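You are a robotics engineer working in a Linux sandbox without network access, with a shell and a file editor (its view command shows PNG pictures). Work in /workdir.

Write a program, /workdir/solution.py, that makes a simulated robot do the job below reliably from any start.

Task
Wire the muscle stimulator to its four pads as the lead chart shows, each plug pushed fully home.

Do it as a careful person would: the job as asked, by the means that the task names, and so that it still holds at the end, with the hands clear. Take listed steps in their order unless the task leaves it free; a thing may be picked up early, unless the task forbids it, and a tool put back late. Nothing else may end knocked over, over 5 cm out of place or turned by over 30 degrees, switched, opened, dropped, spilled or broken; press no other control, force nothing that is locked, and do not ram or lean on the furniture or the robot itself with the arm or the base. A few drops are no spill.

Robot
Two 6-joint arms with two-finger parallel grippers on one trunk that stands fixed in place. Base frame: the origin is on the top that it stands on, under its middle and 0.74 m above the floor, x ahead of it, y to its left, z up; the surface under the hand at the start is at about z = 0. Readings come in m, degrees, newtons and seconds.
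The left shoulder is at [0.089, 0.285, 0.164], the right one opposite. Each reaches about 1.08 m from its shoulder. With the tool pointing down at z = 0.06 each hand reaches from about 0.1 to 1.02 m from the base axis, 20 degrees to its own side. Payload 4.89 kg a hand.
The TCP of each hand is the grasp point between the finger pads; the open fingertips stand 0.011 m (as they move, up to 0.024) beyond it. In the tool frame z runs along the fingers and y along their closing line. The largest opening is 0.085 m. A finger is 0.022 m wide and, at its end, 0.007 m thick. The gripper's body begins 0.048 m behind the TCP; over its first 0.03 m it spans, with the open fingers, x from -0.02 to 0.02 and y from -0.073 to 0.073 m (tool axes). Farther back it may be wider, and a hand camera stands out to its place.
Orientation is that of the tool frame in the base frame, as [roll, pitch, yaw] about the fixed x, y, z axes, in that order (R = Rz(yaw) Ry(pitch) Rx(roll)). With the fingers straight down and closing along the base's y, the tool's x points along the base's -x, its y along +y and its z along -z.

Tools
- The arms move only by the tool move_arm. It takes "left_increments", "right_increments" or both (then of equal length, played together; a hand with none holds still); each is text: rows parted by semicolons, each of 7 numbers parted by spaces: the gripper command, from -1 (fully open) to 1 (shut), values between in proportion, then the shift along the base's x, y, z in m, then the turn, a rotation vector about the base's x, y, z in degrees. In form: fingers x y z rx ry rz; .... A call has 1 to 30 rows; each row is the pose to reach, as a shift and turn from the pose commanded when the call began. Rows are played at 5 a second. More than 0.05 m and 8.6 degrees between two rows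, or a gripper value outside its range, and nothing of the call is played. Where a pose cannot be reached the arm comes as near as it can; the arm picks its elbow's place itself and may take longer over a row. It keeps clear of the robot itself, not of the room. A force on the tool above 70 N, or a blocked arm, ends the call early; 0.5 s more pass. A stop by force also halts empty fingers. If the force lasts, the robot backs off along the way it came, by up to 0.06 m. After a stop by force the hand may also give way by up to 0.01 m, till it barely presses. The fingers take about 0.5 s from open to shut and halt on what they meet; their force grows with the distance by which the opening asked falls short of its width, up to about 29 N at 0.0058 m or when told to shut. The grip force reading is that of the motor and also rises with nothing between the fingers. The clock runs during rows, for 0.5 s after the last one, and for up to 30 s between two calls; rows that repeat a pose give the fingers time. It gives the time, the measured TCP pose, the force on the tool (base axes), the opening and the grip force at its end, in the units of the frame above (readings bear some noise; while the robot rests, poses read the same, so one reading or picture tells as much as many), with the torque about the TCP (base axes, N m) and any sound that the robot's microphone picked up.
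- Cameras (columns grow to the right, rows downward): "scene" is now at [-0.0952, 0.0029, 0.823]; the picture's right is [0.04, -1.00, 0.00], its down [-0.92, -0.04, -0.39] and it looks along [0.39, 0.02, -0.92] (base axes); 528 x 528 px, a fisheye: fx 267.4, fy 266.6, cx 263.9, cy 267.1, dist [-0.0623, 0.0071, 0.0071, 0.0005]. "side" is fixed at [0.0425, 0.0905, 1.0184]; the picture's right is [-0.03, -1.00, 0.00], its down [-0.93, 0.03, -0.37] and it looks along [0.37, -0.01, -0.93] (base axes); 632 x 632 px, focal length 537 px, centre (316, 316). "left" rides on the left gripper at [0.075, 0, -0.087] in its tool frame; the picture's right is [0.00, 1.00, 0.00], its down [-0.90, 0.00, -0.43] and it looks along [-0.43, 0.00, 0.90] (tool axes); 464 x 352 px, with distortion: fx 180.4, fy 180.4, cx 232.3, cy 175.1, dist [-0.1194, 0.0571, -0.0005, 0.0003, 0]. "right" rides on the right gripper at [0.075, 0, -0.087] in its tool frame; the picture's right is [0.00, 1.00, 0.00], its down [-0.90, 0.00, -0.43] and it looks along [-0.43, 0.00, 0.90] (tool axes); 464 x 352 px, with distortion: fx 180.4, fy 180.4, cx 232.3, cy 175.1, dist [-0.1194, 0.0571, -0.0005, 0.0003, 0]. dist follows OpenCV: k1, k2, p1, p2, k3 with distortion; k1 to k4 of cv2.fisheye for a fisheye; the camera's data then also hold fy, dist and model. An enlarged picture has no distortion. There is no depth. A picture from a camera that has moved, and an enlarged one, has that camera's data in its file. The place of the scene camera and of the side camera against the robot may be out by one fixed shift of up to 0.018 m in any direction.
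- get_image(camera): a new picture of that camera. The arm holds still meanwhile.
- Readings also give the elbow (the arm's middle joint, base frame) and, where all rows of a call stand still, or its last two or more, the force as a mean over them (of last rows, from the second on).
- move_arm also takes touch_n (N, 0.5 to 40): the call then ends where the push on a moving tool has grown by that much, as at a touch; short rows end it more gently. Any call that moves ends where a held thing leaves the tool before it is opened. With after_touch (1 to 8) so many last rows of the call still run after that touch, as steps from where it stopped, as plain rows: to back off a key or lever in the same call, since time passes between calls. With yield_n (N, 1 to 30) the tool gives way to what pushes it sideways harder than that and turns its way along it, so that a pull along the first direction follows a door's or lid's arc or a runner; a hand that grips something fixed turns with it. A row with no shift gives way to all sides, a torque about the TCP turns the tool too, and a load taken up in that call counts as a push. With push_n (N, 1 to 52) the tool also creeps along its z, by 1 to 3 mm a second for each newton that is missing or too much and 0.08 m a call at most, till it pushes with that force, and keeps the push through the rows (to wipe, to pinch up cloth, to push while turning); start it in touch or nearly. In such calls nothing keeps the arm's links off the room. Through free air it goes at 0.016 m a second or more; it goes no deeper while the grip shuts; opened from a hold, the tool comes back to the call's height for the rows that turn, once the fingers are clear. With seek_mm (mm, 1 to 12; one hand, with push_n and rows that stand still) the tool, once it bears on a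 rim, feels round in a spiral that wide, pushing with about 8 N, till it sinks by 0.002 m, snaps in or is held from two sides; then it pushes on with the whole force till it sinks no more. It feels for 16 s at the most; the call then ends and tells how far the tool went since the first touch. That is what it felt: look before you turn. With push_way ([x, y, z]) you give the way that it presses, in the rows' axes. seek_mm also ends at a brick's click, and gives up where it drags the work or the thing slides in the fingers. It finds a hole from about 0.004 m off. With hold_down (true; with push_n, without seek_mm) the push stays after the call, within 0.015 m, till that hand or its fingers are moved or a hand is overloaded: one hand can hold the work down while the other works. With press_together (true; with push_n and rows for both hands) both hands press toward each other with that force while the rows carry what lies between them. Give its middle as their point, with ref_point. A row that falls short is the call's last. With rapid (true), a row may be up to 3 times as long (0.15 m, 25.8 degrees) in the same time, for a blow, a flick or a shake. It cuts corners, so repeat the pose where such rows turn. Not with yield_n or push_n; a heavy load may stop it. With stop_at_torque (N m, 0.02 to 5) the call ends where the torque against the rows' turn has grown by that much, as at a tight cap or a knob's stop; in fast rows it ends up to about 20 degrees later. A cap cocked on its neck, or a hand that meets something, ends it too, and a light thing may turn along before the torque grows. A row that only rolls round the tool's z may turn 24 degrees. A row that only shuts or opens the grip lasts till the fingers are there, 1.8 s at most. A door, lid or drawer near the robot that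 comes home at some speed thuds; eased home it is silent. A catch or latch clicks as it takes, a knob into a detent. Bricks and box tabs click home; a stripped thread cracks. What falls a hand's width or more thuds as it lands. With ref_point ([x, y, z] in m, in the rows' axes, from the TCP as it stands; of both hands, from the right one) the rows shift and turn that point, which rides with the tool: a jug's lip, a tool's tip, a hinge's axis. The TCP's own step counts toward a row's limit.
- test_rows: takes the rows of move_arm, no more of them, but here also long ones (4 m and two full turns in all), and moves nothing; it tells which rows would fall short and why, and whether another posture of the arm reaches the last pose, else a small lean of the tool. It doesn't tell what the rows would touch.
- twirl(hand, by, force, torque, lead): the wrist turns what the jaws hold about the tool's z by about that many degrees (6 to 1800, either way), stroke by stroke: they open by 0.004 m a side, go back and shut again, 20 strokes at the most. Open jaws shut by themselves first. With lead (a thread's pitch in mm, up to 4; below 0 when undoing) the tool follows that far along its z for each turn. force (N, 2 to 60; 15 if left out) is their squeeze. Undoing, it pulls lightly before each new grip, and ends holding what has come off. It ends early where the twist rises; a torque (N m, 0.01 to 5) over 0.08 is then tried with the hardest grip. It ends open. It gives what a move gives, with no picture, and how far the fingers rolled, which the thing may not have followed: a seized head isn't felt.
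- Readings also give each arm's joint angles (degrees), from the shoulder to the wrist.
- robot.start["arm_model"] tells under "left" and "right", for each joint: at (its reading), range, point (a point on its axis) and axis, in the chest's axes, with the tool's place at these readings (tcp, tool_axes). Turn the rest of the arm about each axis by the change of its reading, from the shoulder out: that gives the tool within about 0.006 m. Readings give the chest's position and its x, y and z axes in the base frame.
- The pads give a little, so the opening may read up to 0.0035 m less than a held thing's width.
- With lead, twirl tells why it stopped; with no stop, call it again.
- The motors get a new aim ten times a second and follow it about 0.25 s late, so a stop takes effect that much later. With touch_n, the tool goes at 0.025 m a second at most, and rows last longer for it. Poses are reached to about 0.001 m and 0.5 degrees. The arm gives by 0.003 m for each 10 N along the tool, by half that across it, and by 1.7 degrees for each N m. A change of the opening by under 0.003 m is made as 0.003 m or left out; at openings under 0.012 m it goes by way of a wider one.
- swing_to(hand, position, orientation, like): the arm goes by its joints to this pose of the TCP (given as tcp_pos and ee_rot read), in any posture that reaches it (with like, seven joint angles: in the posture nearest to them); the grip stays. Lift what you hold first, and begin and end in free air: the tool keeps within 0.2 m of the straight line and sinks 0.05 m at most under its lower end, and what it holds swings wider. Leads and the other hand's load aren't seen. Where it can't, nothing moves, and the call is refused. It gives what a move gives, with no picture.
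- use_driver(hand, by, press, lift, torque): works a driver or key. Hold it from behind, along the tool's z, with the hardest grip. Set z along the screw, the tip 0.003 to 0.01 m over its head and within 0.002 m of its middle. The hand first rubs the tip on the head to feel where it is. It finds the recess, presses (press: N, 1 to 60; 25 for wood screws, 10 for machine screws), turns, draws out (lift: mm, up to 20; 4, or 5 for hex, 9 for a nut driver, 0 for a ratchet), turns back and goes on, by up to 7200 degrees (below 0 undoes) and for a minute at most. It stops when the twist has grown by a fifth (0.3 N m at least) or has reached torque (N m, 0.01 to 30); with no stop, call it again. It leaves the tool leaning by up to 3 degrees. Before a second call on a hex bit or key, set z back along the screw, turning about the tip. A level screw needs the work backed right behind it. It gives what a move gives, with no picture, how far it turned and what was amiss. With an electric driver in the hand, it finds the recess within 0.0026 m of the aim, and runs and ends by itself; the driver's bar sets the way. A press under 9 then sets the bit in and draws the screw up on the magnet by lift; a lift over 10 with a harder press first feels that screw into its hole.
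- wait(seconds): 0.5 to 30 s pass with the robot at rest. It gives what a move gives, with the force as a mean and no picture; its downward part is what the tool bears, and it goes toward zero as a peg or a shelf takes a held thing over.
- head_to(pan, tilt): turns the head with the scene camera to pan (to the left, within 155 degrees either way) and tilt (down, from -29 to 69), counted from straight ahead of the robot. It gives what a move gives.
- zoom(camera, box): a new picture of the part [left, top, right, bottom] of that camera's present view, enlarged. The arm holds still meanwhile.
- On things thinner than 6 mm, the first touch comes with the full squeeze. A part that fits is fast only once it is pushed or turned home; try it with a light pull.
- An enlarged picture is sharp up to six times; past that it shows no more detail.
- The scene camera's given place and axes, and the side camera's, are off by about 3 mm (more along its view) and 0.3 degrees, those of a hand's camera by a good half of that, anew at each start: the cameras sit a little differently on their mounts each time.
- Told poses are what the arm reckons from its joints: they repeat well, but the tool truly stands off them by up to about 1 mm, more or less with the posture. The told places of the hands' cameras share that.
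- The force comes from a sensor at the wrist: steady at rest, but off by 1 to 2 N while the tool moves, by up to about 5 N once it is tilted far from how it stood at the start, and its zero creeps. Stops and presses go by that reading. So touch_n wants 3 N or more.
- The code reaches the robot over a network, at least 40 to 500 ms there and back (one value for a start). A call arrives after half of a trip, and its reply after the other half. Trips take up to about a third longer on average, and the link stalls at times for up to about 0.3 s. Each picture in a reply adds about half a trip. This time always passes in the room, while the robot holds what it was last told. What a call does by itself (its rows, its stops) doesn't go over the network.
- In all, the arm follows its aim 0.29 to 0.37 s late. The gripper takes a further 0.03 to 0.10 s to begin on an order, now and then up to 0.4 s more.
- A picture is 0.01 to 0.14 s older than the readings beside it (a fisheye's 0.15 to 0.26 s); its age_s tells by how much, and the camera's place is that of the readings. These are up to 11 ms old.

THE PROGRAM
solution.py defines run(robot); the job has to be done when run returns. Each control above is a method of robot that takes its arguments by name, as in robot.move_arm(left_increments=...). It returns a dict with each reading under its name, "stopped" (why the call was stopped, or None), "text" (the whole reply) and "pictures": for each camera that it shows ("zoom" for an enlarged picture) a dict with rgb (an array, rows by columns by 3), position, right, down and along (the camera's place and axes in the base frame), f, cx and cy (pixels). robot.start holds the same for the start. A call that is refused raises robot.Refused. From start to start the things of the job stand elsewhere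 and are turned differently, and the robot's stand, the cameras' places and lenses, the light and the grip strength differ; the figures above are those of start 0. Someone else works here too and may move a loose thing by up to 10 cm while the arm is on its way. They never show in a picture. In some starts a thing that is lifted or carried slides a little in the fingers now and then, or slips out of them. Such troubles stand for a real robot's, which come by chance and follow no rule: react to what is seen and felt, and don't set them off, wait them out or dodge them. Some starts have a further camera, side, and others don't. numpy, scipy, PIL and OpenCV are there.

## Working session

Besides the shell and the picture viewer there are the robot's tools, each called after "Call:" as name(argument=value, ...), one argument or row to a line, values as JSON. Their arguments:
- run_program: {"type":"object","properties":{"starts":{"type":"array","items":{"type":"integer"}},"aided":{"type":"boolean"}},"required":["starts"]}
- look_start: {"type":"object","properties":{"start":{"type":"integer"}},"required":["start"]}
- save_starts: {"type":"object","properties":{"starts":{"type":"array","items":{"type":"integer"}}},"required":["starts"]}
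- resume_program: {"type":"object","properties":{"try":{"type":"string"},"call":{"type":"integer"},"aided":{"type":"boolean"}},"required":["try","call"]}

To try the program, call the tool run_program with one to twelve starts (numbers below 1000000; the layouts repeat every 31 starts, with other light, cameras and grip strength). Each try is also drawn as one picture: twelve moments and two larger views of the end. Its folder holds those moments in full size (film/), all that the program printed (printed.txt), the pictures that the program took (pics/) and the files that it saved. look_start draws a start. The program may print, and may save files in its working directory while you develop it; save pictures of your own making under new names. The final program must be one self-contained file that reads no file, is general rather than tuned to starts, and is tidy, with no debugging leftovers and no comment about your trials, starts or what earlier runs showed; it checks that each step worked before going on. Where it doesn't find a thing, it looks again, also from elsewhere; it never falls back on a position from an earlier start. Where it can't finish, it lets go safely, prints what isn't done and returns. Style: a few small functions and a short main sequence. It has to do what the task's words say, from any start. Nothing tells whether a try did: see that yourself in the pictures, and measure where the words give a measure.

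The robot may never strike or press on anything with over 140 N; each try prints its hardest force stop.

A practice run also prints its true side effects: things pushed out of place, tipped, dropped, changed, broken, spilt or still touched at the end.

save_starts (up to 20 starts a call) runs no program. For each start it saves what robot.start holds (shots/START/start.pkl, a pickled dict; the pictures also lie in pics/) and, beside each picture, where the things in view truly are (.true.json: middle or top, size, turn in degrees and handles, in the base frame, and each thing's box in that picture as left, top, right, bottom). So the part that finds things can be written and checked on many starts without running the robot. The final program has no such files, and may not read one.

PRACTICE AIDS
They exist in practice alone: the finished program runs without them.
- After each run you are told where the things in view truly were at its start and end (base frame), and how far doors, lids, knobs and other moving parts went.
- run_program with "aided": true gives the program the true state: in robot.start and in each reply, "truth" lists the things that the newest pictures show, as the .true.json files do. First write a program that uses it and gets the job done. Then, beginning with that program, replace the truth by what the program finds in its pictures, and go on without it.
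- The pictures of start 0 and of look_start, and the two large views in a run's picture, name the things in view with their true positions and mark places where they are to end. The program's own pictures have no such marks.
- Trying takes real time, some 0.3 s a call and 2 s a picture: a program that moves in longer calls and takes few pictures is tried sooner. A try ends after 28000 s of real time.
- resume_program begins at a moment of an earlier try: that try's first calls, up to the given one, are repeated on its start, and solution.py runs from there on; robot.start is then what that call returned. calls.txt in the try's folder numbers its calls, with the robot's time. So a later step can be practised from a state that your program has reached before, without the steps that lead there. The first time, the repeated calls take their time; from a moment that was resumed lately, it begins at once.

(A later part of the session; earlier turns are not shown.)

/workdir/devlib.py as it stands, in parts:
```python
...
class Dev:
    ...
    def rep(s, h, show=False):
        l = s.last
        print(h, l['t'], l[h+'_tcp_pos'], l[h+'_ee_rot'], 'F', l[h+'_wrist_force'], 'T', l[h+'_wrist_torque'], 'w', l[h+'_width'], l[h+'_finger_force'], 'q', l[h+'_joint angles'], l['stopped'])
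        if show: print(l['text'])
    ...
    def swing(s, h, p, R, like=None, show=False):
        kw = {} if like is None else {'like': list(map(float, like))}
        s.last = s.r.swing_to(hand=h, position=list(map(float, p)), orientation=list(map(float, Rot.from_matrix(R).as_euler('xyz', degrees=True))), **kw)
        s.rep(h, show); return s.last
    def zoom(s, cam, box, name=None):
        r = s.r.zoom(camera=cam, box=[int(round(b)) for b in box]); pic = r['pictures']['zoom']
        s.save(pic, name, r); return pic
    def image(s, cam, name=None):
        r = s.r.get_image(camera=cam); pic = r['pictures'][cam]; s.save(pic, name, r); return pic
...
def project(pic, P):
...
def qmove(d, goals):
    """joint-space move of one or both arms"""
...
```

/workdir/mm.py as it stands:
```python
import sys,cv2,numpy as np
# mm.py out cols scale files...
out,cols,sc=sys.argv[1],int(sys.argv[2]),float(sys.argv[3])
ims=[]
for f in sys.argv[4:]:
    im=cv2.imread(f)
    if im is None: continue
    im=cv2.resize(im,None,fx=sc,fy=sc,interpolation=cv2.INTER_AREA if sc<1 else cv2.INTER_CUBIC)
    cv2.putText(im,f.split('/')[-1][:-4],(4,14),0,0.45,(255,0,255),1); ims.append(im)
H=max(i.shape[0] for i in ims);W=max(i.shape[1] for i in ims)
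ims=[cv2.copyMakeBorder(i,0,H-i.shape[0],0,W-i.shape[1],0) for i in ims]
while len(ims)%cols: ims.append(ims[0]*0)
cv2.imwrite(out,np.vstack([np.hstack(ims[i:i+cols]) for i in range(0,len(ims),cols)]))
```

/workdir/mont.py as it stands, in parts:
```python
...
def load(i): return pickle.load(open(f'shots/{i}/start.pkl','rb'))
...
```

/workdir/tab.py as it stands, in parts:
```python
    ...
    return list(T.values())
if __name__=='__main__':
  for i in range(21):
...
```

Call:
run_program(
  starts=[0,2,6],
  aided=true,
)

```text
start 0: the program ran to its end; ended at 12 s after 8 calls; force stops 0; side effects: none; picture: runs/011_start0/film.png
truly, at the start (base frame, m): red lead middle [0.336, -0.224, 0.004]; red plug middle [0.204, -0.156, 0.006], turned -102.0 degrees; red plug middle [0.191, -0.2, 0.006], turned -96.0 degrees; blue lead middle [0.369, -0.201, 0.003]; blue plug middle [0.235, -0.242, 0.006], turned -51.0 degrees; blue plug middle [0.243, -0.296, 0.006], turned -70.0 degrees; yellow lead middle [0.317, 0.358, 0.002]; yellow plug middle [0.168, 0.355, 0.006], turned -79.0 degrees; yellow plug middle [0.177, 0.309, 0.006], turned -79.0 degrees; green lead middle [0.437, 0.442, 0.003]; green plug middle [0.29, 0.415, 0.006], turned -70.0 degrees; green plug middle [0.307, 0.37, 0.006], turned -73.0 degrees; lead chart middle [0.585, -0.091, 0.089], turned -85.0 degrees; muscle stimulator middle [0.37, 0.195, 0.037], turned -82.0 degrees; leaflet middle [0.881, -0.23, 0.133], turned 90.0 degrees
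truly, at the end (base frame, m): red lead middle [0.336, -0.224, 0.004]; red plug middle [0.204, -0.156, 0.006], turned -102.0 degrees; red plug middle [0.191, -0.2, 0.006], turned -96.0 degrees; blue lead middle [0.369, -0.201, 0.003]; blue plug middle [0.235, -0.242, 0.006], turned -51.0 degrees; blue plug middle [0.243, -0.296, 0.006], turned -70.0 degrees; yellow lead middle [0.317, 0.358, 0.002]; yellow plug middle [0.168, 0.355, 0.006], turned -79.0 degrees; yellow plug middle [0.177, 0.309, 0.006], turned -79.0 degrees; green lead middle [0.437, 0.442, 0.003]; green plug middle [0.29, 0.415, 0.006], turned -70.0 degrees; green plug middle [0.307, 0.37, 0.006], turned -73.0 degrees; muscle stimulator middle [0.37, 0.195, 0.037], turned -82.0 degrees; pad board middle [0.195, 0.085, 0.014], turned -93.0 degrees
left 4.7 [-0.0397, 0.2139, 0.6724] [179.9, 0.2, 100.0] F [-0.4, 0.0, 0.0] T [0.03, -0.05, -0.02] w 0.0851 0.0 q [80.1, -15.1, 0.0, 45.0, 30.1, 90.1, 0.1] None
right 4.7 [-0.0398, -0.2138, 0.6724] [-179.9, 0.3, -100.2] F [-0.1, 0.8, -0.3] T [-0.11, 0.0, 0.01] w 0.0851 0.0 q [80.1, -15.1, 0.0, 45.1, 30.3, 90.1, 0.3] None
wall 2.4284589290618896
wall 6.511157512664795
right 10.6 [0.3007, 0.1007, 0.359] [179.9, -0.3, -180.0] F [-0.1, 0.4, 0.4] T [-0.05, -0.04, 0.02] w 0.0851 0.0 q [51.6, 9.0, 0.0, 78.5, 87.3, 89.7, 51.6] None
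wall 10.070355653762817

start 2: the program ran to its end; ended at 11 s after 8 calls; force stops 0; side effects: none; picture: runs/011_start2/film.png
truly, at the start (base frame, m): red lead middle [0.241, 0.224, 0.002]; red plug middle [0.113, 0.149, 0.006], turned -50.0 degrees; red plug middle [0.142, 0.113, 0.006], turned -51.0 degrees; blue lead middle [0.389, 0.022, 0.002]; blue plug middle [0.242, 0.045, 0.006], turned -90.0 degrees; blue plug middle [0.242, -0.001, 0.006], turned -90.0 degrees; yellow lead middle [0.429, 0.727, 0.002]; yellow plug middle [0.289, 0.779, 0.006], turned -101.0 degrees; yellow plug middle [0.28, 0.734, 0.006], turned -101.0 degrees; green lead middle [0.319, 0.622, 0.002]; green plug middle [0.175, 0.662, 0.006], turned -96.0 degrees; green plug middle [0.17, 0.616, 0.006], turned -96.0 degrees; muscle stimulator middle [0.346, 0.495, 0.038], turned -92.0 degrees; clear tube middle [0.295, -0.125, 0.064], turned 180.0 degrees; lead chart middle [0.529, 0.222, 0.089], turned -88.0 degrees; clear tube middle [0.295, -0.185, 0.064], turned 180.0 degrees
truly, at the end (base frame, m): red lead middle [0.241, 0.224, 0.002]; red plug middle [0.113, 0.149, 0.006], turned -50.0 degrees; red plug middle [0.142, 0.113, 0.006], turned -51.0 degrees; blue lead middle [0.389, 0.022, 0.002]; blue plug middle [0.242, 0.045, 0.006], turned -90.0 degrees; blue plug middle [0.242, -0.001, 0.006], turned -90.0 degrees; yellow lead middle [0.429, 0.727, 0.002]; yellow plug middle [0.289, 0.779, 0.006], turned -101.0 degrees; yellow plug middle [0.28, 0.734, 0.006], turned -101.0 degrees; green lead middle [0.319, 0.622, 0.002]; green plug middle [0.175, 0.662, 0.006], turned -96.0 degrees; green plug middle [0.17, 0.616, 0.006], turned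 -96.0 degrees; clear tube middle [0.295, -0.125, 0.064], turned 180.0 degrees; pad board middle [0.29, 0.254, 0.016], turned -84.0 degrees; lead chart middle [0.529, 0.222, 0.089], turned -88.0 degrees; clear tube middle [0.295, -0.185, 0.064], turned 180.0 degrees
left 4.5 [-0.0394, 0.2133, 0.6716] [179.9, 0.0, 100.0] F [-0.3, 0.6, -0.2] T [-0.05, -0.05, -0.03] w 0.0853 0.1 q [80.1, -15.0, 0.0, 45.1, 30.1, 90.1, 0.1] None
right 4.5 [-0.0392, -0.2134, 0.6724] [179.9, 0.0, -100.0] F [-0.2, -0.4, -0.3] T [0.04, -0.01, -0.01] w 0.0853 0.0 q [79.8, -14.9, 0.0, 44.9, 29.9, 89.9, -0.2] None
wall 2.346255302429199
wall 6.2569990158081055
right 9.9 [0.2996, 0.0998, 0.3592] [-179.8, -0.2, -179.9] F [0.3, 0.1, -0.2] T [-0.02, 0.04, 0.0] w 0.0853 0.1 q [51.7, 8.9, 0.0, 78.5, 87.1, 89.9, 51.6] None
wall 10.069116115570068

start 6: the program ran to its end; ended at 14 s after 9 calls; force stops 0; side effects: none; picture: runs/011_start6/film.png
truly, at the start (base frame, m): red lead middle [0.207, 0.025, 0.002]; red plug middle [0.103, 0.129, 0.006], turned -122.0 degrees; red plug middle [0.072, 0.095, 0.006], turned -129.0 degrees; blue lead middle [0.305, -0.044, 0.003]; blue plug middle [0.16, 0.007, 0.006], turned -99.0 degrees; blue plug middle [0.159, -0.041, 0.006], turned -107.0 degrees; yellow lead middle [0.459, 0.841, 0.002]; yellow plug middle [0.309, 0.837, 0.006], turned -80.0 degrees; yellow plug middle [0.318, 0.792, 0.006], turned -80.0 degrees; green lead middle [0.326, 0.636, 0.002]; green plug middle [0.187, 0.659, 0.006], turned -106.0 degrees; green plug middle [0.175, 0.616, 0.006], turned -106.0 degrees; lead chart middle [0.491, 0.314, 0.089], turned -83.0 degrees; clear tube middle [0.295, -0.125, 0.064], turned 180.0 degrees; clear tube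 middle [0.295, -0.185, 0.064], turned 180.0 degrees; pad board middle [0.243, 0.255, 0.014], turned -87.0 degrees
truly, at the end (base frame, m): red lead middle [0.207, 0.025, 0.002]; red plug middle [0.103, 0.129, 0.006], turned -122.0 degrees; red plug middle [0.072, 0.095, 0.006], turned -129.0 degrees; blue lead middle [0.305, -0.044, 0.003]; blue plug middle [0.16, 0.007, 0.006], turned -99.0 degrees; blue plug middle [0.159, -0.041, 0.006], turned -107.0 degrees; yellow lead middle [0.459, 0.841, 0.002]; yellow plug middle [0.309, 0.837, 0.006], turned -80.0 degrees; yellow plug middle [0.318, 0.792, 0.006], turned -80.0 degrees; green lead middle [0.326, 0.636, 0.002]; green plug middle [0.187, 0.659, 0.006], turned -106.0 degrees; green plug middle [0.175, 0.616, 0.006], turned -106.0 degrees; clear tube middle [0.295, -0.125, 0.064], turned 180.0 degrees; pad board middle [0.243, 0.255, 0.014], turned -87.0 degrees; clear tube middle [0.295, -0.185, 0.064], turned 180.0 degrees; lead chart middle [0.491, 0.314, 0.089], turned -83.0 degrees
left 7.5 [-0.039, 0.2131, 0.6717] [-179.6, 0.0, 99.9] F [0.3, 0.5, -0.2] T [-0.08, 0.04, -0.01] w 0.0853 0.1 q [79.4, -15.1, 0.0, 45.1, 29.9, 89.6, -0.7] None
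right 7.5 [-0.0394, -0.2129, 0.672] [-179.9, -0.3, -100.2] F [-0.7, 0.4, 0.4] T [-0.06, -0.1, 0.0] w 0.0853 0.0 q [80.1, -14.8, 0.0, 44.8, 29.8, 90.1, 0.3] None
wall 3.9705960750579834
wall 8.57554578781128
right 13.2 [0.3, 0.1001, 0.3603] [-179.9, -0.3, -179.8] F [-0.1, -0.8, 0.1] T [0.13, -0.02, 0.0] w 0.0853 0.1 q [51.6, 8.9, 0.0, 78.3, 87.0, 89.8, 51.4] None
wall 12.348324060440063
```

```bash
cd /workdir; python mm.py v/m.png 3 1 runs/011_start2/{s0,s1,s2,s3,r0,r1}.png
```

```text
(no output)
```

View /workdir/v/m.png

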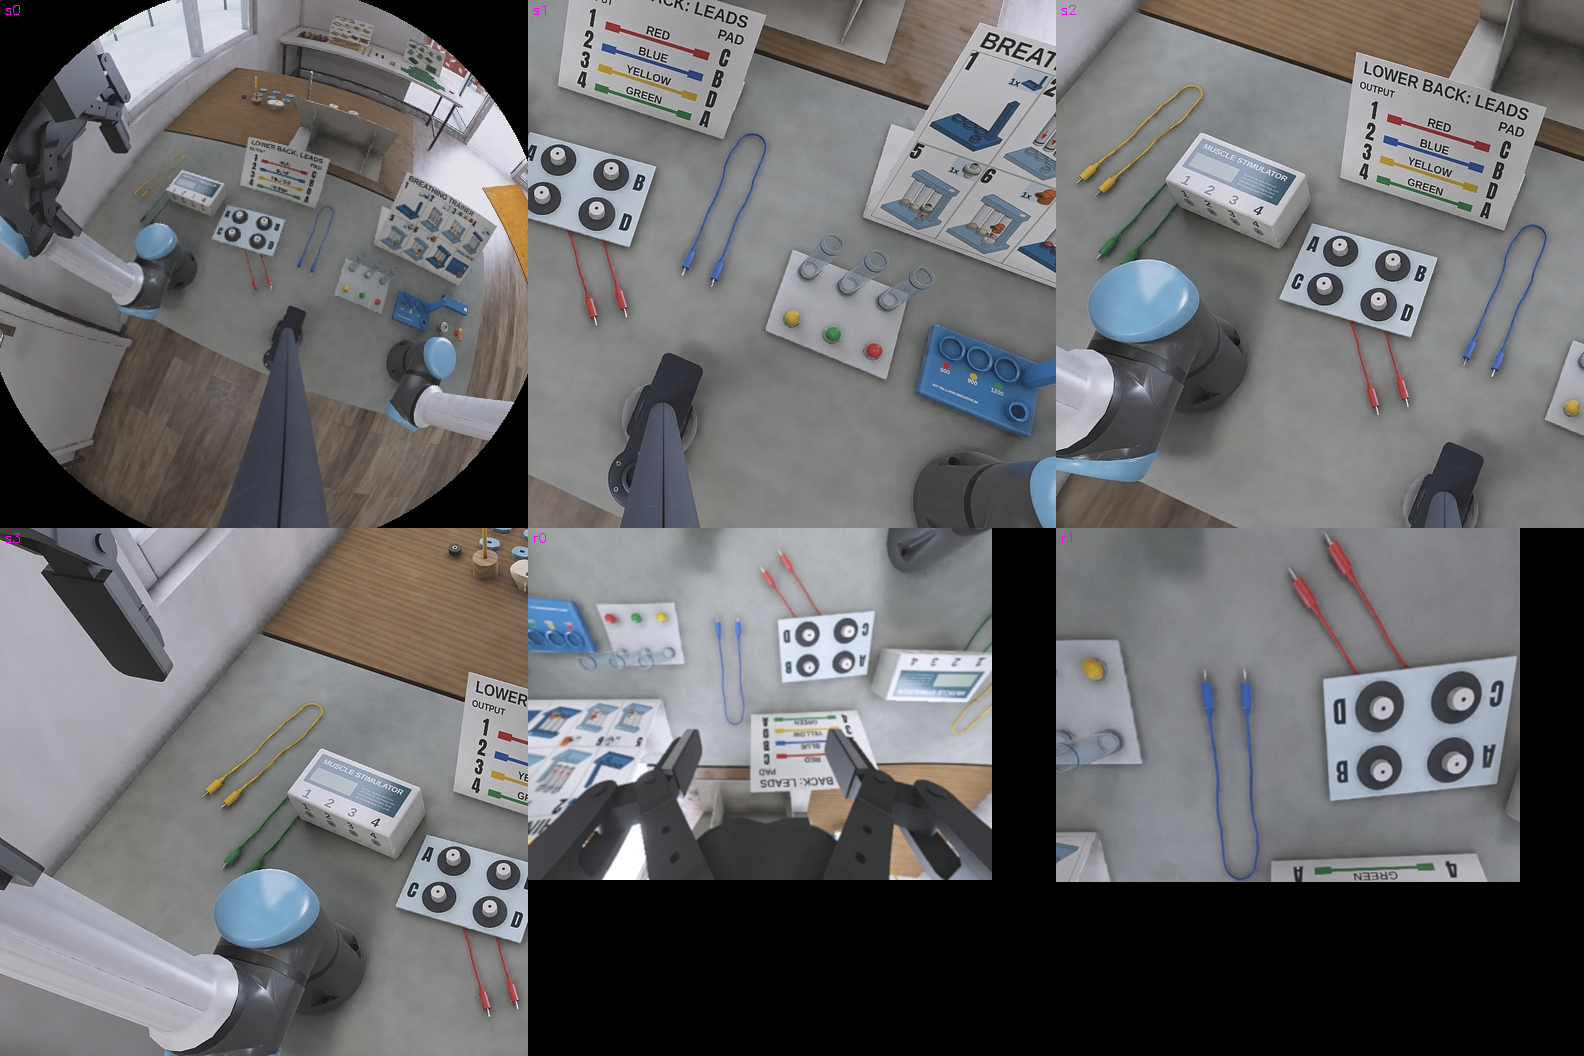

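```bash
cd /workdir; cat > t2.py <<'E'
def run(robot):
    d = Dev(robot); t0 = time.time()
    PARK = [80, -15, 45, 30, 90, 0]
    qmove(d, {'left': PARK, 'right': PARK})
    robot.head_to(pan=0, tilt=67)
    pic = d.image('scene', 's0')
    T = pickle.load(open('s0.pkl', 'rb'))['truth']
    def zbox(pic, P, name, cam='scene'):
        uv = project(pic, P); lo, hi = uv.min(0), uv.max(0); c = (lo+hi)/2; s = (hi-lo).max()/2
        return d.zoom(cam, [max(0, c[0]-s), max(0, c[1]-s), min(527, c[0]+s), min(527, c[1]+s)], name)
    for k, y in enumerate((-0.25, 0.25, 0.72)):
        zbox(pic, [[x, y+dy, 0] for x in (0.0, 0.68) for dy in (-0.25, 0.25)], f's{k+1}')
    for t in T:
        if t['name'] == 'lead chart':
            zbox(pic, [np.array(t['centre'])+[dx, dy, dz] for dx, dz in ((-0.07, -0.09), (0.07, 0.09)) for dy in (-0.17, 0.17)], 'chart')
E
cat devlib.py t2.py > solution.py; sed -i 's/^        print(h, l\[/        if show: print(h, l[/' solution.py
```

```text
(no output)
```

Call:
run_program(
  starts=[0,1,2,3,4,5,6,7,8,9,10],
  aided=true,
)

```text
start 0: the program ran to its end; ended at 8 s after 6 calls; force stops 0; side effects: none; picture: runs/012_start0/film.png
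truly, at the start (base frame, m): red lead middle [0.336, -0.224, 0.004]; red plug middle [0.204, -0.156, 0.006], turned -102.0 degrees; red plug middle [0.191, -0.2, 0.006], turned -96.0 degrees; blue lead middle [0.369, -0.201, 0.003]; blue plug middle [0.235, -0.242, 0.006], turned -51.0 degrees; blue plug middle [0.243, -0.296, 0.006], turned -70.0 degrees; yellow lead middle [0.317, 0.358, 0.002]; yellow plug middle [0.168, 0.355, 0.006], turned -79.0 degrees; yellow plug middle [0.177, 0.309, 0.006], turned -79.0 degrees; green lead middle [0.437, 0.442, 0.003]; green plug middle [0.29, 0.415, 0.006], turned -70.0 degrees; green plug middle [0.307, 0.37, 0.006], turned -73.0 degrees; lead chart middle [0.585, -0.091, 0.089], turned -85.0 degrees; muscle stimulator middle [0.37, 0.195, 0.037], turned -82.0 degrees; leaflet middle [0.881, -0.23, 0.133], turned 90.0 degrees
truly, at the end (base frame, m): red lead middle [0.336, -0.224, 0.004]; red plug middle [0.204, -0.156, 0.006], turned -102.0 degrees; red plug middle [0.191, -0.2, 0.006], turned -96.0 degrees; blue lead middle [0.369, -0.201, 0.003]; blue plug middle [0.235, -0.242, 0.006], turned -51.0 degrees; blue plug middle [0.243, -0.296, 0.006], turned -70.0 degrees; yellow lead middle [0.317, 0.358, 0.002]; yellow plug middle [0.168, 0.355, 0.006], turned -79.0 degrees; yellow plug middle [0.177, 0.309, 0.006], turned -79.0 degrees; green lead middle [0.437, 0.442, 0.003]; green plug middle [0.29, 0.415, 0.006], turned -70.0 degrees; green plug middle [0.307, 0.37, 0.006], turned -73.0 degrees

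start 1: the program ran to its end; ended at 8 s after 7 calls; force stops 0; side effects: none; picture: runs/012_start1/film.png
truly, at the start (base frame, m): red lead middle [0.443, 0.006, 0.002]; red plug middle [0.294, 0.0, 0.006], turned -79.0 degrees; red plug middle [0.303, -0.045, 0.006], turned -79.0 degrees; blue lead middle [0.286, -0.086, 0.002]; blue plug middle [0.136, -0.079, 0.006], turned -84.0 degrees; blue plug middle [0.142, -0.125, 0.006], turned -84.0 degrees; yellow lead middle [0.248, 0.668, 0.002]; yellow plug middle [0.109, 0.613, 0.006], turned -60.0 degrees; yellow plug middle [0.133, 0.573, 0.006], turned -60.0 degrees; green lead middle [0.379, 0.563, 0.002]; green plug middle [0.238, 0.594, 0.006], turned -102.0 degrees; green plug middle [0.228, 0.55, 0.006], turned -102.0 degrees; pad board middle [0.329, 0.163, 0.014], turned -85.0 degrees; lead chart middle [0.548, 0.214, 0.089], turned -82.0 degrees; clear tube middle [0.345, -0.225, 0.064], turned 180.0 degrees; muscle stimulator middle [0.368, 0.42, 0.037], turned -80.0 degrees
truly, at the end (base frame, m): red lead middle [0.443, 0.006, 0.002]; red plug middle [0.294, 0.0, 0.006], turned -79.0 degrees; red plug middle [0.303, -0.045, 0.006], turned -79.0 degrees; blue lead middle [0.286, -0.086, 0.002]; blue plug middle [0.136, -0.079, 0.006], turned -84.0 degrees; yellow lead middle [0.248, 0.668, 0.002]; yellow plug middle [0.109, 0.613, 0.006], turned -60.0 degrees; yellow plug middle [0.133, 0.573, 0.006], turned -60.0 degrees; green lead middle [0.379, 0.563, 0.002]; green plug middle [0.238, 0.594, 0.006], turned -102.0 degrees; green plug middle [0.228, 0.55, 0.006], turned -102.0 degrees

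start 2: the program ran to its end; ended at 8 s after 6 calls; force stops 0; side effects: none; picture: runs/012_start2/film.png
truly, at the start (base frame, m): red lead middle [0.241, 0.224, 0.002]; red plug middle [0.113, 0.149, 0.006], turned -50.0 degrees; red plug middle [0.142, 0.113, 0.006], turned -51.0 degrees; blue lead middle [0.389, 0.022, 0.002]; blue plug middle [0.242, 0.045, 0.006], turned -90.0 degrees; blue plug middle [0.242, -0.001, 0.006], turned -90.0 degrees; yellow lead middle [0.429, 0.727, 0.002]; yellow plug middle [0.289, 0.779, 0.006], turned -101.0 degrees; yellow plug middle [0.28, 0.734, 0.006], turned -101.0 degrees; green lead middle [0.319, 0.622, 0.002]; green plug middle [0.175, 0.662, 0.006], turned -96.0 degrees; green plug middle [0.17, 0.616, 0.006], turned -96.0 degrees; muscle stimulator middle [0.346, 0.495, 0.038], turned -92.0 degrees; clear tube middle [0.295, -0.125, 0.064], turned 180.0 degrees; lead chart middle [0.529, 0.222, 0.089], turned -88.0 degrees; clear tube middle [0.295, -0.185, 0.064], turned 180.0 degrees
truly, at the end (base frame, m): red lead middle [0.241, 0.224, 0.002]; red plug middle [0.113, 0.149, 0.006], turned -50.0 degrees; red plug middle [0.142, 0.113, 0.006], turned -51.0 degrees; blue lead middle [0.389, 0.022, 0.002]; blue plug middle [0.242, 0.045, 0.006], turned -90.0 degrees; blue plug middle [0.242, -0.001, 0.006], turned -90.0 degrees; yellow lead middle [0.429, 0.727, 0.002]; yellow plug middle [0.289, 0.779, 0.006], turned -101.0 degrees; yellow plug middle [0.28, 0.734, 0.006], turned -101.0 degrees; green lead middle [0.319, 0.622, 0.002]; green plug middle [0.175, 0.662, 0.006], turned -96.0 degrees; green plug middle [0.17, 0.616, 0.006], turned -96.0 degrees

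start 3: the program ran to its end; ended at 11 s after 7 calls; force stops 0; side effects: none; picture: runs/012_start3/film.png
truly, at the start (base frame, m): red lead middle [0.331, -0.249, 0.002]; red plug middle [0.205, -0.191, 0.006], turned -122.0 degrees; red plug middle [0.18, -0.23, 0.006], turned -122.0 degrees; blue lead middle [0.474, -0.312, 0.002]; blue plug middle [0.327, -0.29, 0.006], turned -90.0 degrees; blue plug middle [0.327, -0.336, 0.006], turned -90.0 degrees; yellow lead middle [0.38, 0.563, 0.002]; yellow plug middle [0.234, 0.531, 0.006], turned -69.0 degrees; yellow plug middle [0.251, 0.488, 0.006], turned -69.0 degrees; green lead middle [0.242, 0.353, 0.002]; green plug middle [0.138, 0.245, 0.006], turned -53.0 degrees; lead chart middle [0.622, 0.042, 0.089], turned -86.0 degrees; muscle stimulator middle [0.382, 0.198, 0.037], turned -96.0 degrees
truly, at the end (base frame, m): red lead middle [0.331, -0.249, 0.002]; red plug middle [0.205, -0.191, 0.006], turned -122.0 degrees; red plug middle [0.18, -0.23, 0.006], turned -122.0 degrees; blue lead middle [0.474, -0.312, 0.002]; blue plug middle [0.327, -0.29, 0.006], turned -90.0 degrees; blue plug middle [0.327, -0.336, 0.006], turned -90.0 degrees; yellow lead middle [0.38, 0.563, 0.002]; yellow plug middle [0.234, 0.531, 0.006], turned -69.0 degrees; yellow plug middle [0.251, 0.488, 0.006], turned -69.0 degrees; green lead middle [0.242, 0.353, 0.002]; green plug middle [0.111, 0.281, 0.006], turned -53.0 degrees; green plug middle [0.138, 0.245, 0.006], turned -53.0 degrees

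start 4: the program ran to its end; ended at 9 s after 7 calls; force stops 0; side effects: none; picture: runs/012_start4/film.png
truly, at the start (base frame, m): red lead middle [0.443, 0.045, 0.002]; red plug middle [0.308, 0.108, 0.006], turned -75.0 degrees; red plug middle [0.321, 0.063, 0.006], turned -75.0 degrees; blue lead middle [0.268, -0.032, 0.002]; blue plug middle [0.124, 0.005, 0.006], turned -96.0 degrees; blue plug middle [0.119, -0.041, 0.006], turned -96.0 degrees; yellow lead middle [0.252, 0.603, 0.002]; yellow plug middle [0.125, 0.641, 0.006], turned -122.0 degrees; yellow plug middle [0.101, 0.602, 0.006], turned -122.0 degrees; green lead middle [0.349, 0.539, 0.003]; green plug middle [0.247, 0.505, 0.006], turned -111.0 degrees; green plug middle [0.231, 0.463, 0.006], turned -111.0 degrees; lead chart middle [0.586, 0.17, 0.089], turned -94.0 degrees; clear tube middle [0.345, -0.225, 0.064], turned 180.0 degrees; pad board middle [0.179, 0.223, 0.014], turned -94.0 degrees; muscle stimulator middle [0.366, 0.416, 0.037], turned -80.0 degrees
truly, at the end (base frame, m): red lead middle [0.443, 0.045, 0.002]; red plug middle [0.308, 0.108, 0.006], turned -75.0 degrees; red plug middle [0.321, 0.063, 0.006], turned -75.0 degrees; blue lead middle [0.268, -0.032, 0.002]; blue plug middle [0.124, 0.005, 0.006], turned -96.0 degrees; blue plug middle [0.119, -0.041, 0.006], turned -96.0 degrees; yellow lead middle [0.252, 0.603, 0.002]; yellow plug middle [0.125, 0.641, 0.006], turned -122.0 degrees; yellow plug middle [0.101, 0.602, 0.006], turned -122.0 degrees; green lead middle [0.349, 0.539, 0.003]; green plug middle [0.247, 0.505, 0.006], turned -111.0 degrees; green plug middle [0.231, 0.463, 0.006], turned -111.0 degrees

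start 5: the program ran to its end; ended at 9 s after 7 calls; force stops 0; side effects: none; picture: runs/012_start5/film.png
truly, at the start (base frame, m): red lead middle [0.409, -0.076, 0.002]; red plug middle [0.283, 0.004, 0.006], turned -113.0 degrees; red plug middle [0.264, -0.038, 0.006], turned -113.0 degrees; blue lead middle [0.305, -0.141, 0.002]; blue plug middle [0.172, -0.099, 0.006], turned -115.0 degrees; blue plug middle [0.153, -0.141, 0.006], turned -115.0 degrees; yellow lead middle [0.306, 0.641, 0.002]; yellow plug middle [0.164, 0.686, 0.006], turned -99.0 degrees; yellow plug middle [0.157, 0.641, 0.006], turned -99.0 degrees; green lead middle [0.474, 0.59, 0.002]; green plug middle [0.325, 0.58, 0.006], turned -78.0 degrees; green plug middle [0.335, 0.536, 0.006], turned -78.0 degrees; lead chart middle [0.499, 0.282, 0.089], turned -108.0 degrees; pad board middle [0.236, 0.157, 0.014], turned -85.0 degrees; clear tube middle [0.345, -0.225, 0.064], turned 180.0 degrees; clear tube middle [0.345, -0.285, 0.064], turned 180.0 degrees
truly, at the end (base frame, m): red lead middle [0.409, -0.076, 0.002]; red plug middle [0.283, 0.004, 0.006], turned -113.0 degrees; red plug middle [0.264, -0.038, 0.006], turned -113.0 degrees; blue lead middle [0.305, -0.141, 0.002]; blue plug middle [0.172, -0.099, 0.006], turned -115.0 degrees; blue plug middle [0.153, -0.141, 0.006], turned -115.0 degrees; yellow lead middle [0.306, 0.641, 0.002]; yellow plug middle [0.164, 0.686, 0.006], turned -99.0 degrees; yellow plug middle [0.157, 0.641, 0.006], turned -99.0 degrees; green lead middle [0.474, 0.59, 0.002]; green plug middle [0.325, 0.58, 0.006], turned -78.0 degrees; green plug middle [0.335, 0.536, 0.006], turned -78.0 degrees

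start 6: the program ran to its end; ended at 11 s after 7 calls; force stops 0; side effects: none; picture: runs/012_start6/film.png
truly, at the start (base frame, m): red lead middle [0.207, 0.025, 0.002]; red plug middle [0.103, 0.129, 0.006], turned -122.0 degrees; red plug middle [0.072, 0.095, 0.006], turned -129.0 degrees; blue lead middle [0.305, -0.044, 0.003]; blue plug middle [0.16, 0.007, 0.006], turned -99.0 degrees; blue plug middle [0.159, -0.041, 0.006], turned -107.0 degrees; yellow lead middle [0.459, 0.841, 0.002]; yellow plug middle [0.309, 0.837, 0.006], turned -80.0 degrees; yellow plug middle [0.318, 0.792, 0.006], turned -80.0 degrees; green lead middle [0.326, 0.636, 0.002]; green plug middle [0.187, 0.659, 0.006], turned -106.0 degrees; green plug middle [0.175, 0.616, 0.006], turned -106.0 degrees; lead chart middle [0.491, 0.314, 0.089], turned -83.0 degrees; clear tube middle [0.295, -0.125, 0.064], turned 180.0 degrees; clear tube middle [0.295, -0.185, 0.064], turned 180.0 degrees; pad board middle [0.243, 0.255, 0.014], turned -87.0 degrees
truly, at the end (base frame, m): red lead middle [0.207, 0.025, 0.002]; red plug middle [0.103, 0.129, 0.006], turned -122.0 degrees; red plug middle [0.072, 0.095, 0.006], turned -129.0 degrees; blue lead middle [0.305, -0.044, 0.003]; blue plug middle [0.16, 0.007, 0.006], turned -99.0 degrees; blue plug middle [0.159, -0.041, 0.006], turned -107.0 degrees; yellow lead middle [0.459, 0.841, 0.002]; yellow plug middle [0.309, 0.837, 0.006], turned -80.0 degrees; yellow plug middle [0.318, 0.792, 0.006], turned -80.0 degrees; green lead middle [0.326, 0.636, 0.002]; green plug middle [0.187, 0.659, 0.006], turned -106.0 degrees; green plug middle [0.175, 0.616, 0.006], turned -106.0 degrees

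start 7: the program ran to its end; ended at 9 s after 7 calls; force stops 0; side effects: none; picture: runs/012_start7/film.png
truly, at the start (base frame, m): red lead middle [0.465, 0.011, 0.002]; red plug middle [0.356, 0.012, 0.006], turned -73.0 degrees; red plug middle [0.37, -0.031, 0.006], turned -73.0 degrees; blue lead middle [0.293, -0.109, 0.002]; blue plug middle [0.166, -0.046, 0.006], turned -121.0 degrees; blue plug middle [0.143, -0.086, 0.006], turned -121.0 degrees; yellow lead middle [0.289, 0.583, 0.002]; yellow plug middle [0.168, 0.57, 0.006], turned -111.0 degrees; yellow plug middle [0.152, 0.527, 0.006], turned -111.0 degrees; green lead middle [0.455, 0.596, 0.002]; green plug middle [0.308, 0.573, 0.006], turned -73.0 degrees; green plug middle [0.321, 0.53, 0.006], turned -73.0 degrees; lead chart middle [0.575, 0.093, 0.089], turned -89.0 degrees; clear tube middle [0.345, -0.225, 0.064], turned 180.0 degrees; pad board middle [0.229, 0.149, 0.014], turned -94.0 degrees; clear tube middle [0.345, -0.285, 0.064], turned 180.0 degrees
truly, at the end (base frame, m): red lead middle [0.465, 0.011, 0.002]; red plug middle [0.356, 0.012, 0.006], turned -73.0 degrees; red plug middle [0.37, -0.031, 0.006], turned -73.0 degrees; blue lead middle [0.293, -0.109, 0.002]; blue plug middle [0.166, -0.046, 0.006], turned -121.0 degrees; blue plug middle [0.143, -0.086, 0.006], turned -121.0 degrees; yellow lead middle [0.289, 0.583, 0.002]; yellow plug middle [0.168, 0.57, 0.006], turned -111.0 degrees; yellow plug middle [0.152, 0.527, 0.006], turned -111.0 degrees; green lead middle [0.455, 0.596, 0.002]; green plug middle [0.308, 0.573, 0.006], turned -73.0 degrees; green plug middle [0.321, 0.53, 0.006], turned -73.0 degrees

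start 8: the program ran to its end; ended at 7 s after 7 calls; force stops 0; side effects: none; picture: runs/012_start8/film.png
truly, at the start (base frame, m): red lead middle [0.275, 0.02, 0.002]; red plug middle [0.145, 0.093, 0.006], turned -110.0 degrees; red plug middle [0.129, 0.05, 0.006], turned -110.0 degrees; blue lead middle [0.506, -0.187, 0.002]; blue plug middle [0.374, -0.117, 0.006], turned -109.0 degrees; blue plug middle [0.359, -0.16, 0.006], turned -109.0 degrees; yellow lead middle [0.443, 0.604, 0.004]; yellow plug middle [0.314, 0.679, 0.006], turned -106.0 degrees; yellow plug middle [0.298, 0.636, 0.006], turned -105.0 degrees; green lead middle [0.324, 0.595, 0.003]; green plug middle [0.177, 0.573, 0.006], turned -73.0 degrees; green plug middle [0.19, 0.528, 0.006], turned -72.0 degrees; pad board middle [0.34, 0.156, 0.015], turned -91.0 degrees; clear tube middle [0.345, -0.225, 0.064], turned 180.0 degrees; lead chart middle [0.612, 0.179, 0.089], turned -84.0 degrees; clear tube middle [0.345, -0.285, 0.064], turned 180.0 degrees
truly, at the end (base frame, m): red lead middle [0.275, 0.02, 0.002]; red plug middle [0.145, 0.093, 0.006], turned -110.0 degrees; red plug middle [0.129, 0.05, 0.006], turned -110.0 degrees; blue lead middle [0.506, -0.187, 0.002]; blue plug middle [0.374, -0.117, 0.006], turned -109.0 degrees; blue plug middle [0.359, -0.16, 0.006], turned -109.0 degrees; yellow lead middle [0.443, 0.604, 0.004]; yellow plug middle [0.314, 0.679, 0.006], turned -106.0 degrees; yellow plug middle [0.298, 0.636, 0.006], turned -105.0 degrees; green lead middle [0.324, 0.595, 0.003]; green plug middle [0.177, 0.573, 0.006], turned -73.0 degrees; green plug middle [0.19, 0.528, 0.006], turned -72.0 degrees

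start 9: the program ran to its end; ended at 10 s after 7 calls; force stops 0; side effects: none; picture: runs/012_start9/film.png
truly, at the start (base frame, m): red lead middle [0.369, -0.166, 0.002]; red plug middle [0.222, -0.19, 0.006], turned -72.0 degrees; red plug middle [0.236, -0.233, 0.006], turned -72.0 degrees; blue lead middle [0.509, -0.287, 0.002]; blue plug middle [0.361, -0.322, 0.006], turned -55.0 degrees; blue plug middle [0.387, -0.36, 0.006], turned -55.0 degrees; yellow lead middle [0.479, 0.534, 0.002]; yellow plug middle [0.33, 0.535, 0.006], turned -82.0 degrees; yellow plug middle [0.337, 0.49, 0.006], turned -82.0 degrees; green lead middle [0.316, 0.348, 0.002]; green plug middle [0.169, 0.339, 0.006], turned -83.0 degrees; green plug middle [0.175, 0.294, 0.006], turned -83.0 degrees; lead chart middle [0.62, -0.047, 0.089], turned -88.0 degrees; pad board middle [0.265, -0.033, 0.014], turned -95.0 degrees; muscle stimulator middle [0.353, 0.219, 0.037], turned -85.0 degrees
truly, at the end (base frame, m): red lead middle [0.369, -0.166, 0.002]; red plug middle [0.222, -0.19, 0.006], turned -72.0 degrees; red plug middle [0.236, -0.233, 0.006], turned -72.0 degrees; blue lead middle [0.509, -0.287, 0.002]; blue plug middle [0.361, -0.322, 0.006], turned -55.0 degrees; blue plug middle [0.387, -0.36, 0.006], turned -55.0 degrees; yellow lead middle [0.479, 0.534, 0.002]; yellow plug middle [0.33, 0.535, 0.006], turned -82.0 degrees; yellow plug middle [0.337, 0.49, 0.006], turned -82.0 degrees; green lead middle [0.316, 0.348, 0.002]; green plug middle [0.169, 0.339, 0.006], turned -83.0 degrees; green plug middle [0.175, 0.294, 0.006], turned -83.0 degrees

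start 10: the program ran to its end; ended at 10 s after 7 calls; force stops 0; side effects: none; picture: runs/012_start10/film.png
truly, at the start (base frame, m): red lead middle [0.502, -0.214, 0.002]; red plug middle [0.353, -0.201, 0.006], turned -86.0 degrees; red plug middle [0.357, -0.247, 0.006], turned -86.0 degrees; blue lead middle [0.463, -0.289, 0.002]; blue plug middle [0.313, -0.283, 0.006], turned -84.0 degrees; blue plug middle [0.319, -0.328, 0.006], turned -84.0 degrees; yellow lead middle [0.398, 0.402, 0.002]; yellow plug middle [0.28, 0.493, 0.006], turned -119.0 degrees; yellow plug middle [0.257, 0.453, 0.006], turned -119.0 degrees; green lead middle [0.268, 0.283, 0.002]; green plug middle [0.12, 0.299, 0.006], turned -87.0 degrees; green plug middle [0.122, 0.252, 0.006], turned -87.0 degrees; lead chart middle [0.578, 0.022, 0.089], turned -72.0 degrees; muscle stimulator middle [0.371, 0.191, 0.038], turned -96.0 degrees; pad board middle [0.207, -0.01, 0.014], turned -91.0 degrees
truly, at the end (base frame, m): red lead middle [0.502, -0.214, 0.002]; red plug middle [0.353, -0.201, 0.006], turned -86.0 degrees; red plug middle [0.357, -0.247, 0.006], turned -86.0 degrees; blue lead middle [0.463, -0.289, 0.002]; blue plug middle [0.313, -0.283, 0.006], turned -84.0 degrees; blue plug middle [0.319, -0.328, 0.006], turned -84.0 degrees; yellow lead middle [0.398, 0.402, 0.002]; yellow plug middle [0.28, 0.493, 0.006], turned -119.0 degrees; yellow plug middle [0.257, 0.453, 0.006], turned -119.0 degrees; green lead middle [0.268, 0.283, 0.002]; green plug middle [0.12, 0.299, 0.006], turned -87.0 degrees; green plug middle [0.122, 0.252, 0.006], turned -87.0 degrees
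```

```bash
cd /workdir; cat > vz.py <<'E'
from devlib import *
import glob
def P(run,n): return pickle.load(open(f'runs/{run}/{n}.pkl','rb'))
def topview(pics,z,x0,x1,y0,y1,res):
    X,Y=np.meshgrid(np.arange(x1,x0,-res),np.arange(y1,y0,-res),indexing='ij')
    pts=np.stack([X.ravel(),Y.ravel(),np.full(X.size,z)],1); out=np.zeros(X.shape+(3,),np.float32); best=np.zeros(X.shape)
    for p in pics:
        uv=project(p,pts).astype(np.float32).reshape(X.shape+(2,)); h,w=p['rgb'].shape[:2]
        m=np.minimum(np.minimum(uv[...,0],w-1-uv[...,0]),np.minimum(uv[...,1],h-1-uv[...,1]))
        im=cv2.remap(p['rgb'].astype(np.float32),uv,None,cv2.INTER_LINEAR); k=m>best; out[k]=im[k]; best[k]=m[k]
    return out
if __name__=='__main__':
    ims=[]
    for i in (0,1,3,4,6,8,9,10):
        pics=[P(f'012_start{i}',f's{k}')['pic'] for k in (1,2,3)]
        if i==0: print([(p['f'],p['cx'],p['cy'],p['rgb'].shape,p['position'],p['along']) for p in pics])
        im=topview(pics,0.003,0,0.7,-0.5,1.0,0.002).astype(np.uint8); cv2.putText(im,str(i),(10,30),0,1,(255,0,0),2); ims.append(im)
    cv2.imwrite('v/m.png',np.vstack([np.hstack(ims[k:k+2]) for k in (0,2,4,6)])[...,::-1])
E
python vz.py
```

```text
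[(673.3, 35.4, 295.1, (528, 528, 3), array([-0.0949,  0.    ,  0.8233]), array([ 0.3903,  0.0002, -0.9207])), (674.1, 492.0, 295.1, (528, 528, 3), array([-0.0949,  0.    ,  0.8233]), array([ 0.3903,  0.0002, -0.9207])), (449.2, 680.4, 295.2, (528, 528, 3), array([-0.0949,  0.    ,  0.8233]), array([ 0.3903,  0.0002, -0.9207]))]
```

View /workdir/v/m.png

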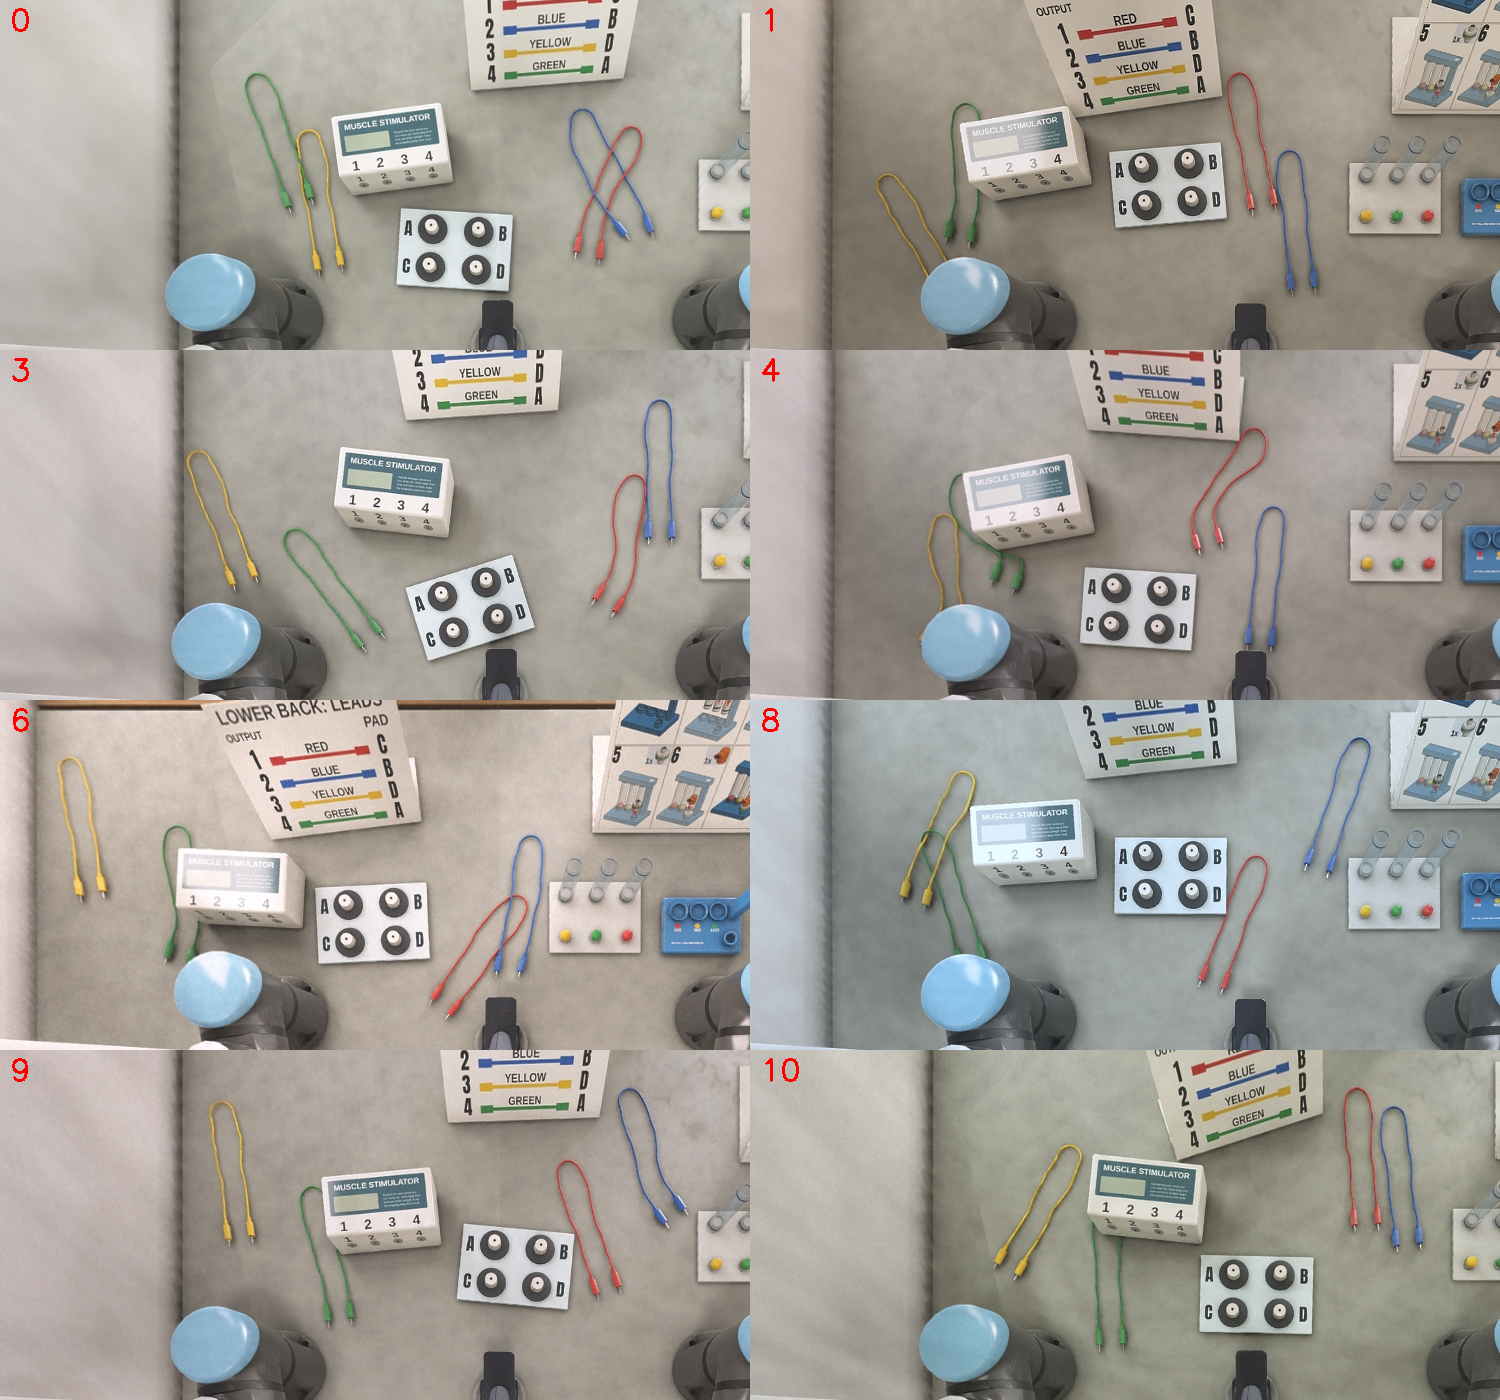

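```bash
cd /workdir; cat > seg.py <<'E'
from vz import *
def balance(im):
    """log colours with the cast of the (mostly grey) picture taken out"""
    L=np.log(im.astype(np.float32)+12); c=L-L.mean(-1,keepdims=True)
    return L-np.median(c.reshape(-1,3),0)
ims=[]
for i in (0,1,3,4,6,8):
    pics=[P(f'012_start{i}',f's{k}')['pic'] for k in (1,2,3)]
    im=topview(pics,0.003,0,0.7,-0.5,1.0,0.002); L=balance(im)
    r,g,b=L[...,0],L[...,1],L[...,2]
    u=r-g; v=b-(r+g)/2
    hue=np.degrees(np.arctan2(v*1.1547,u)); sat=np.hypot(u,v*1.1547)
    T=P(f'012_start{i}','s0')['truth']; s=''
    for t in T:
        if 'plug' in t['name']:
            a,bb=int((0.7-t['centre'][0])/0.002),int((1.0-t['centre'][1])/0.002); w=sat[a-6:a+7,bb-6:bb+7]; k=w>0.7*w.max()
            s+=' %s %.0f/%.2f'%(t['name'][0],np.median(hue[a-6:a+7,bb-6:bb+7][k]),np.median(w[k]))
    print(i,s)
    G=cv2.GaussianBlur(L,(0,0),1.2); gm=np.sqrt((cv2.Sobel(G,-1,1,0)**2+cv2.Sobel(G,-1,0,1)**2).sum(-1))/8
    out=np.stack([np.clip(gm*6000,0,255)]*3,-1); out[gm>0.018]=(255,255,255)
    out[sat>0.2]=im[sat>0.2]
    ims.append(out.astype(np.uint8))
cv2.imwrite('v/m.png',np.vstack([np.hstack(ims[k:k+2]) for k in (0,2,4)])[...,::-1])
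E
python seg.py
```

```text
0  r -30/0.81 r -31/0.88 b 115/0.87 b 114/0.82 y -80/0.98 y -81/1.01 g -163/0.50 g -162/0.49
1  r -30/0.85 r -29/0.82 b 113/0.78 b 113/0.80 y 125/0.46 y 125/0.46 g -165/0.48 g -164/0.45
3  r -30/0.82 r -31/0.91 b 112/0.73 b 113/0.73 y -80/0.96 y -81/1.01 g -163/0.55
4  r -30/0.84 r -29/0.80 b 112/0.72 b 113/0.80 y 127/0.43 y 127/0.43 g -161/0.49 g -161/0.48
6  r -31/0.89 r -31/0.91 b 114/0.80 b 113/0.73 y -81/0.84 y -81/0.71 g -162/0.49 g 126/0.37
8  r -30/0.85 r -30/0.84 b 110/0.63 b 113/0.80 y -78/0.91 y -78/0.96 g 123/0.37 g 124/0.42
```

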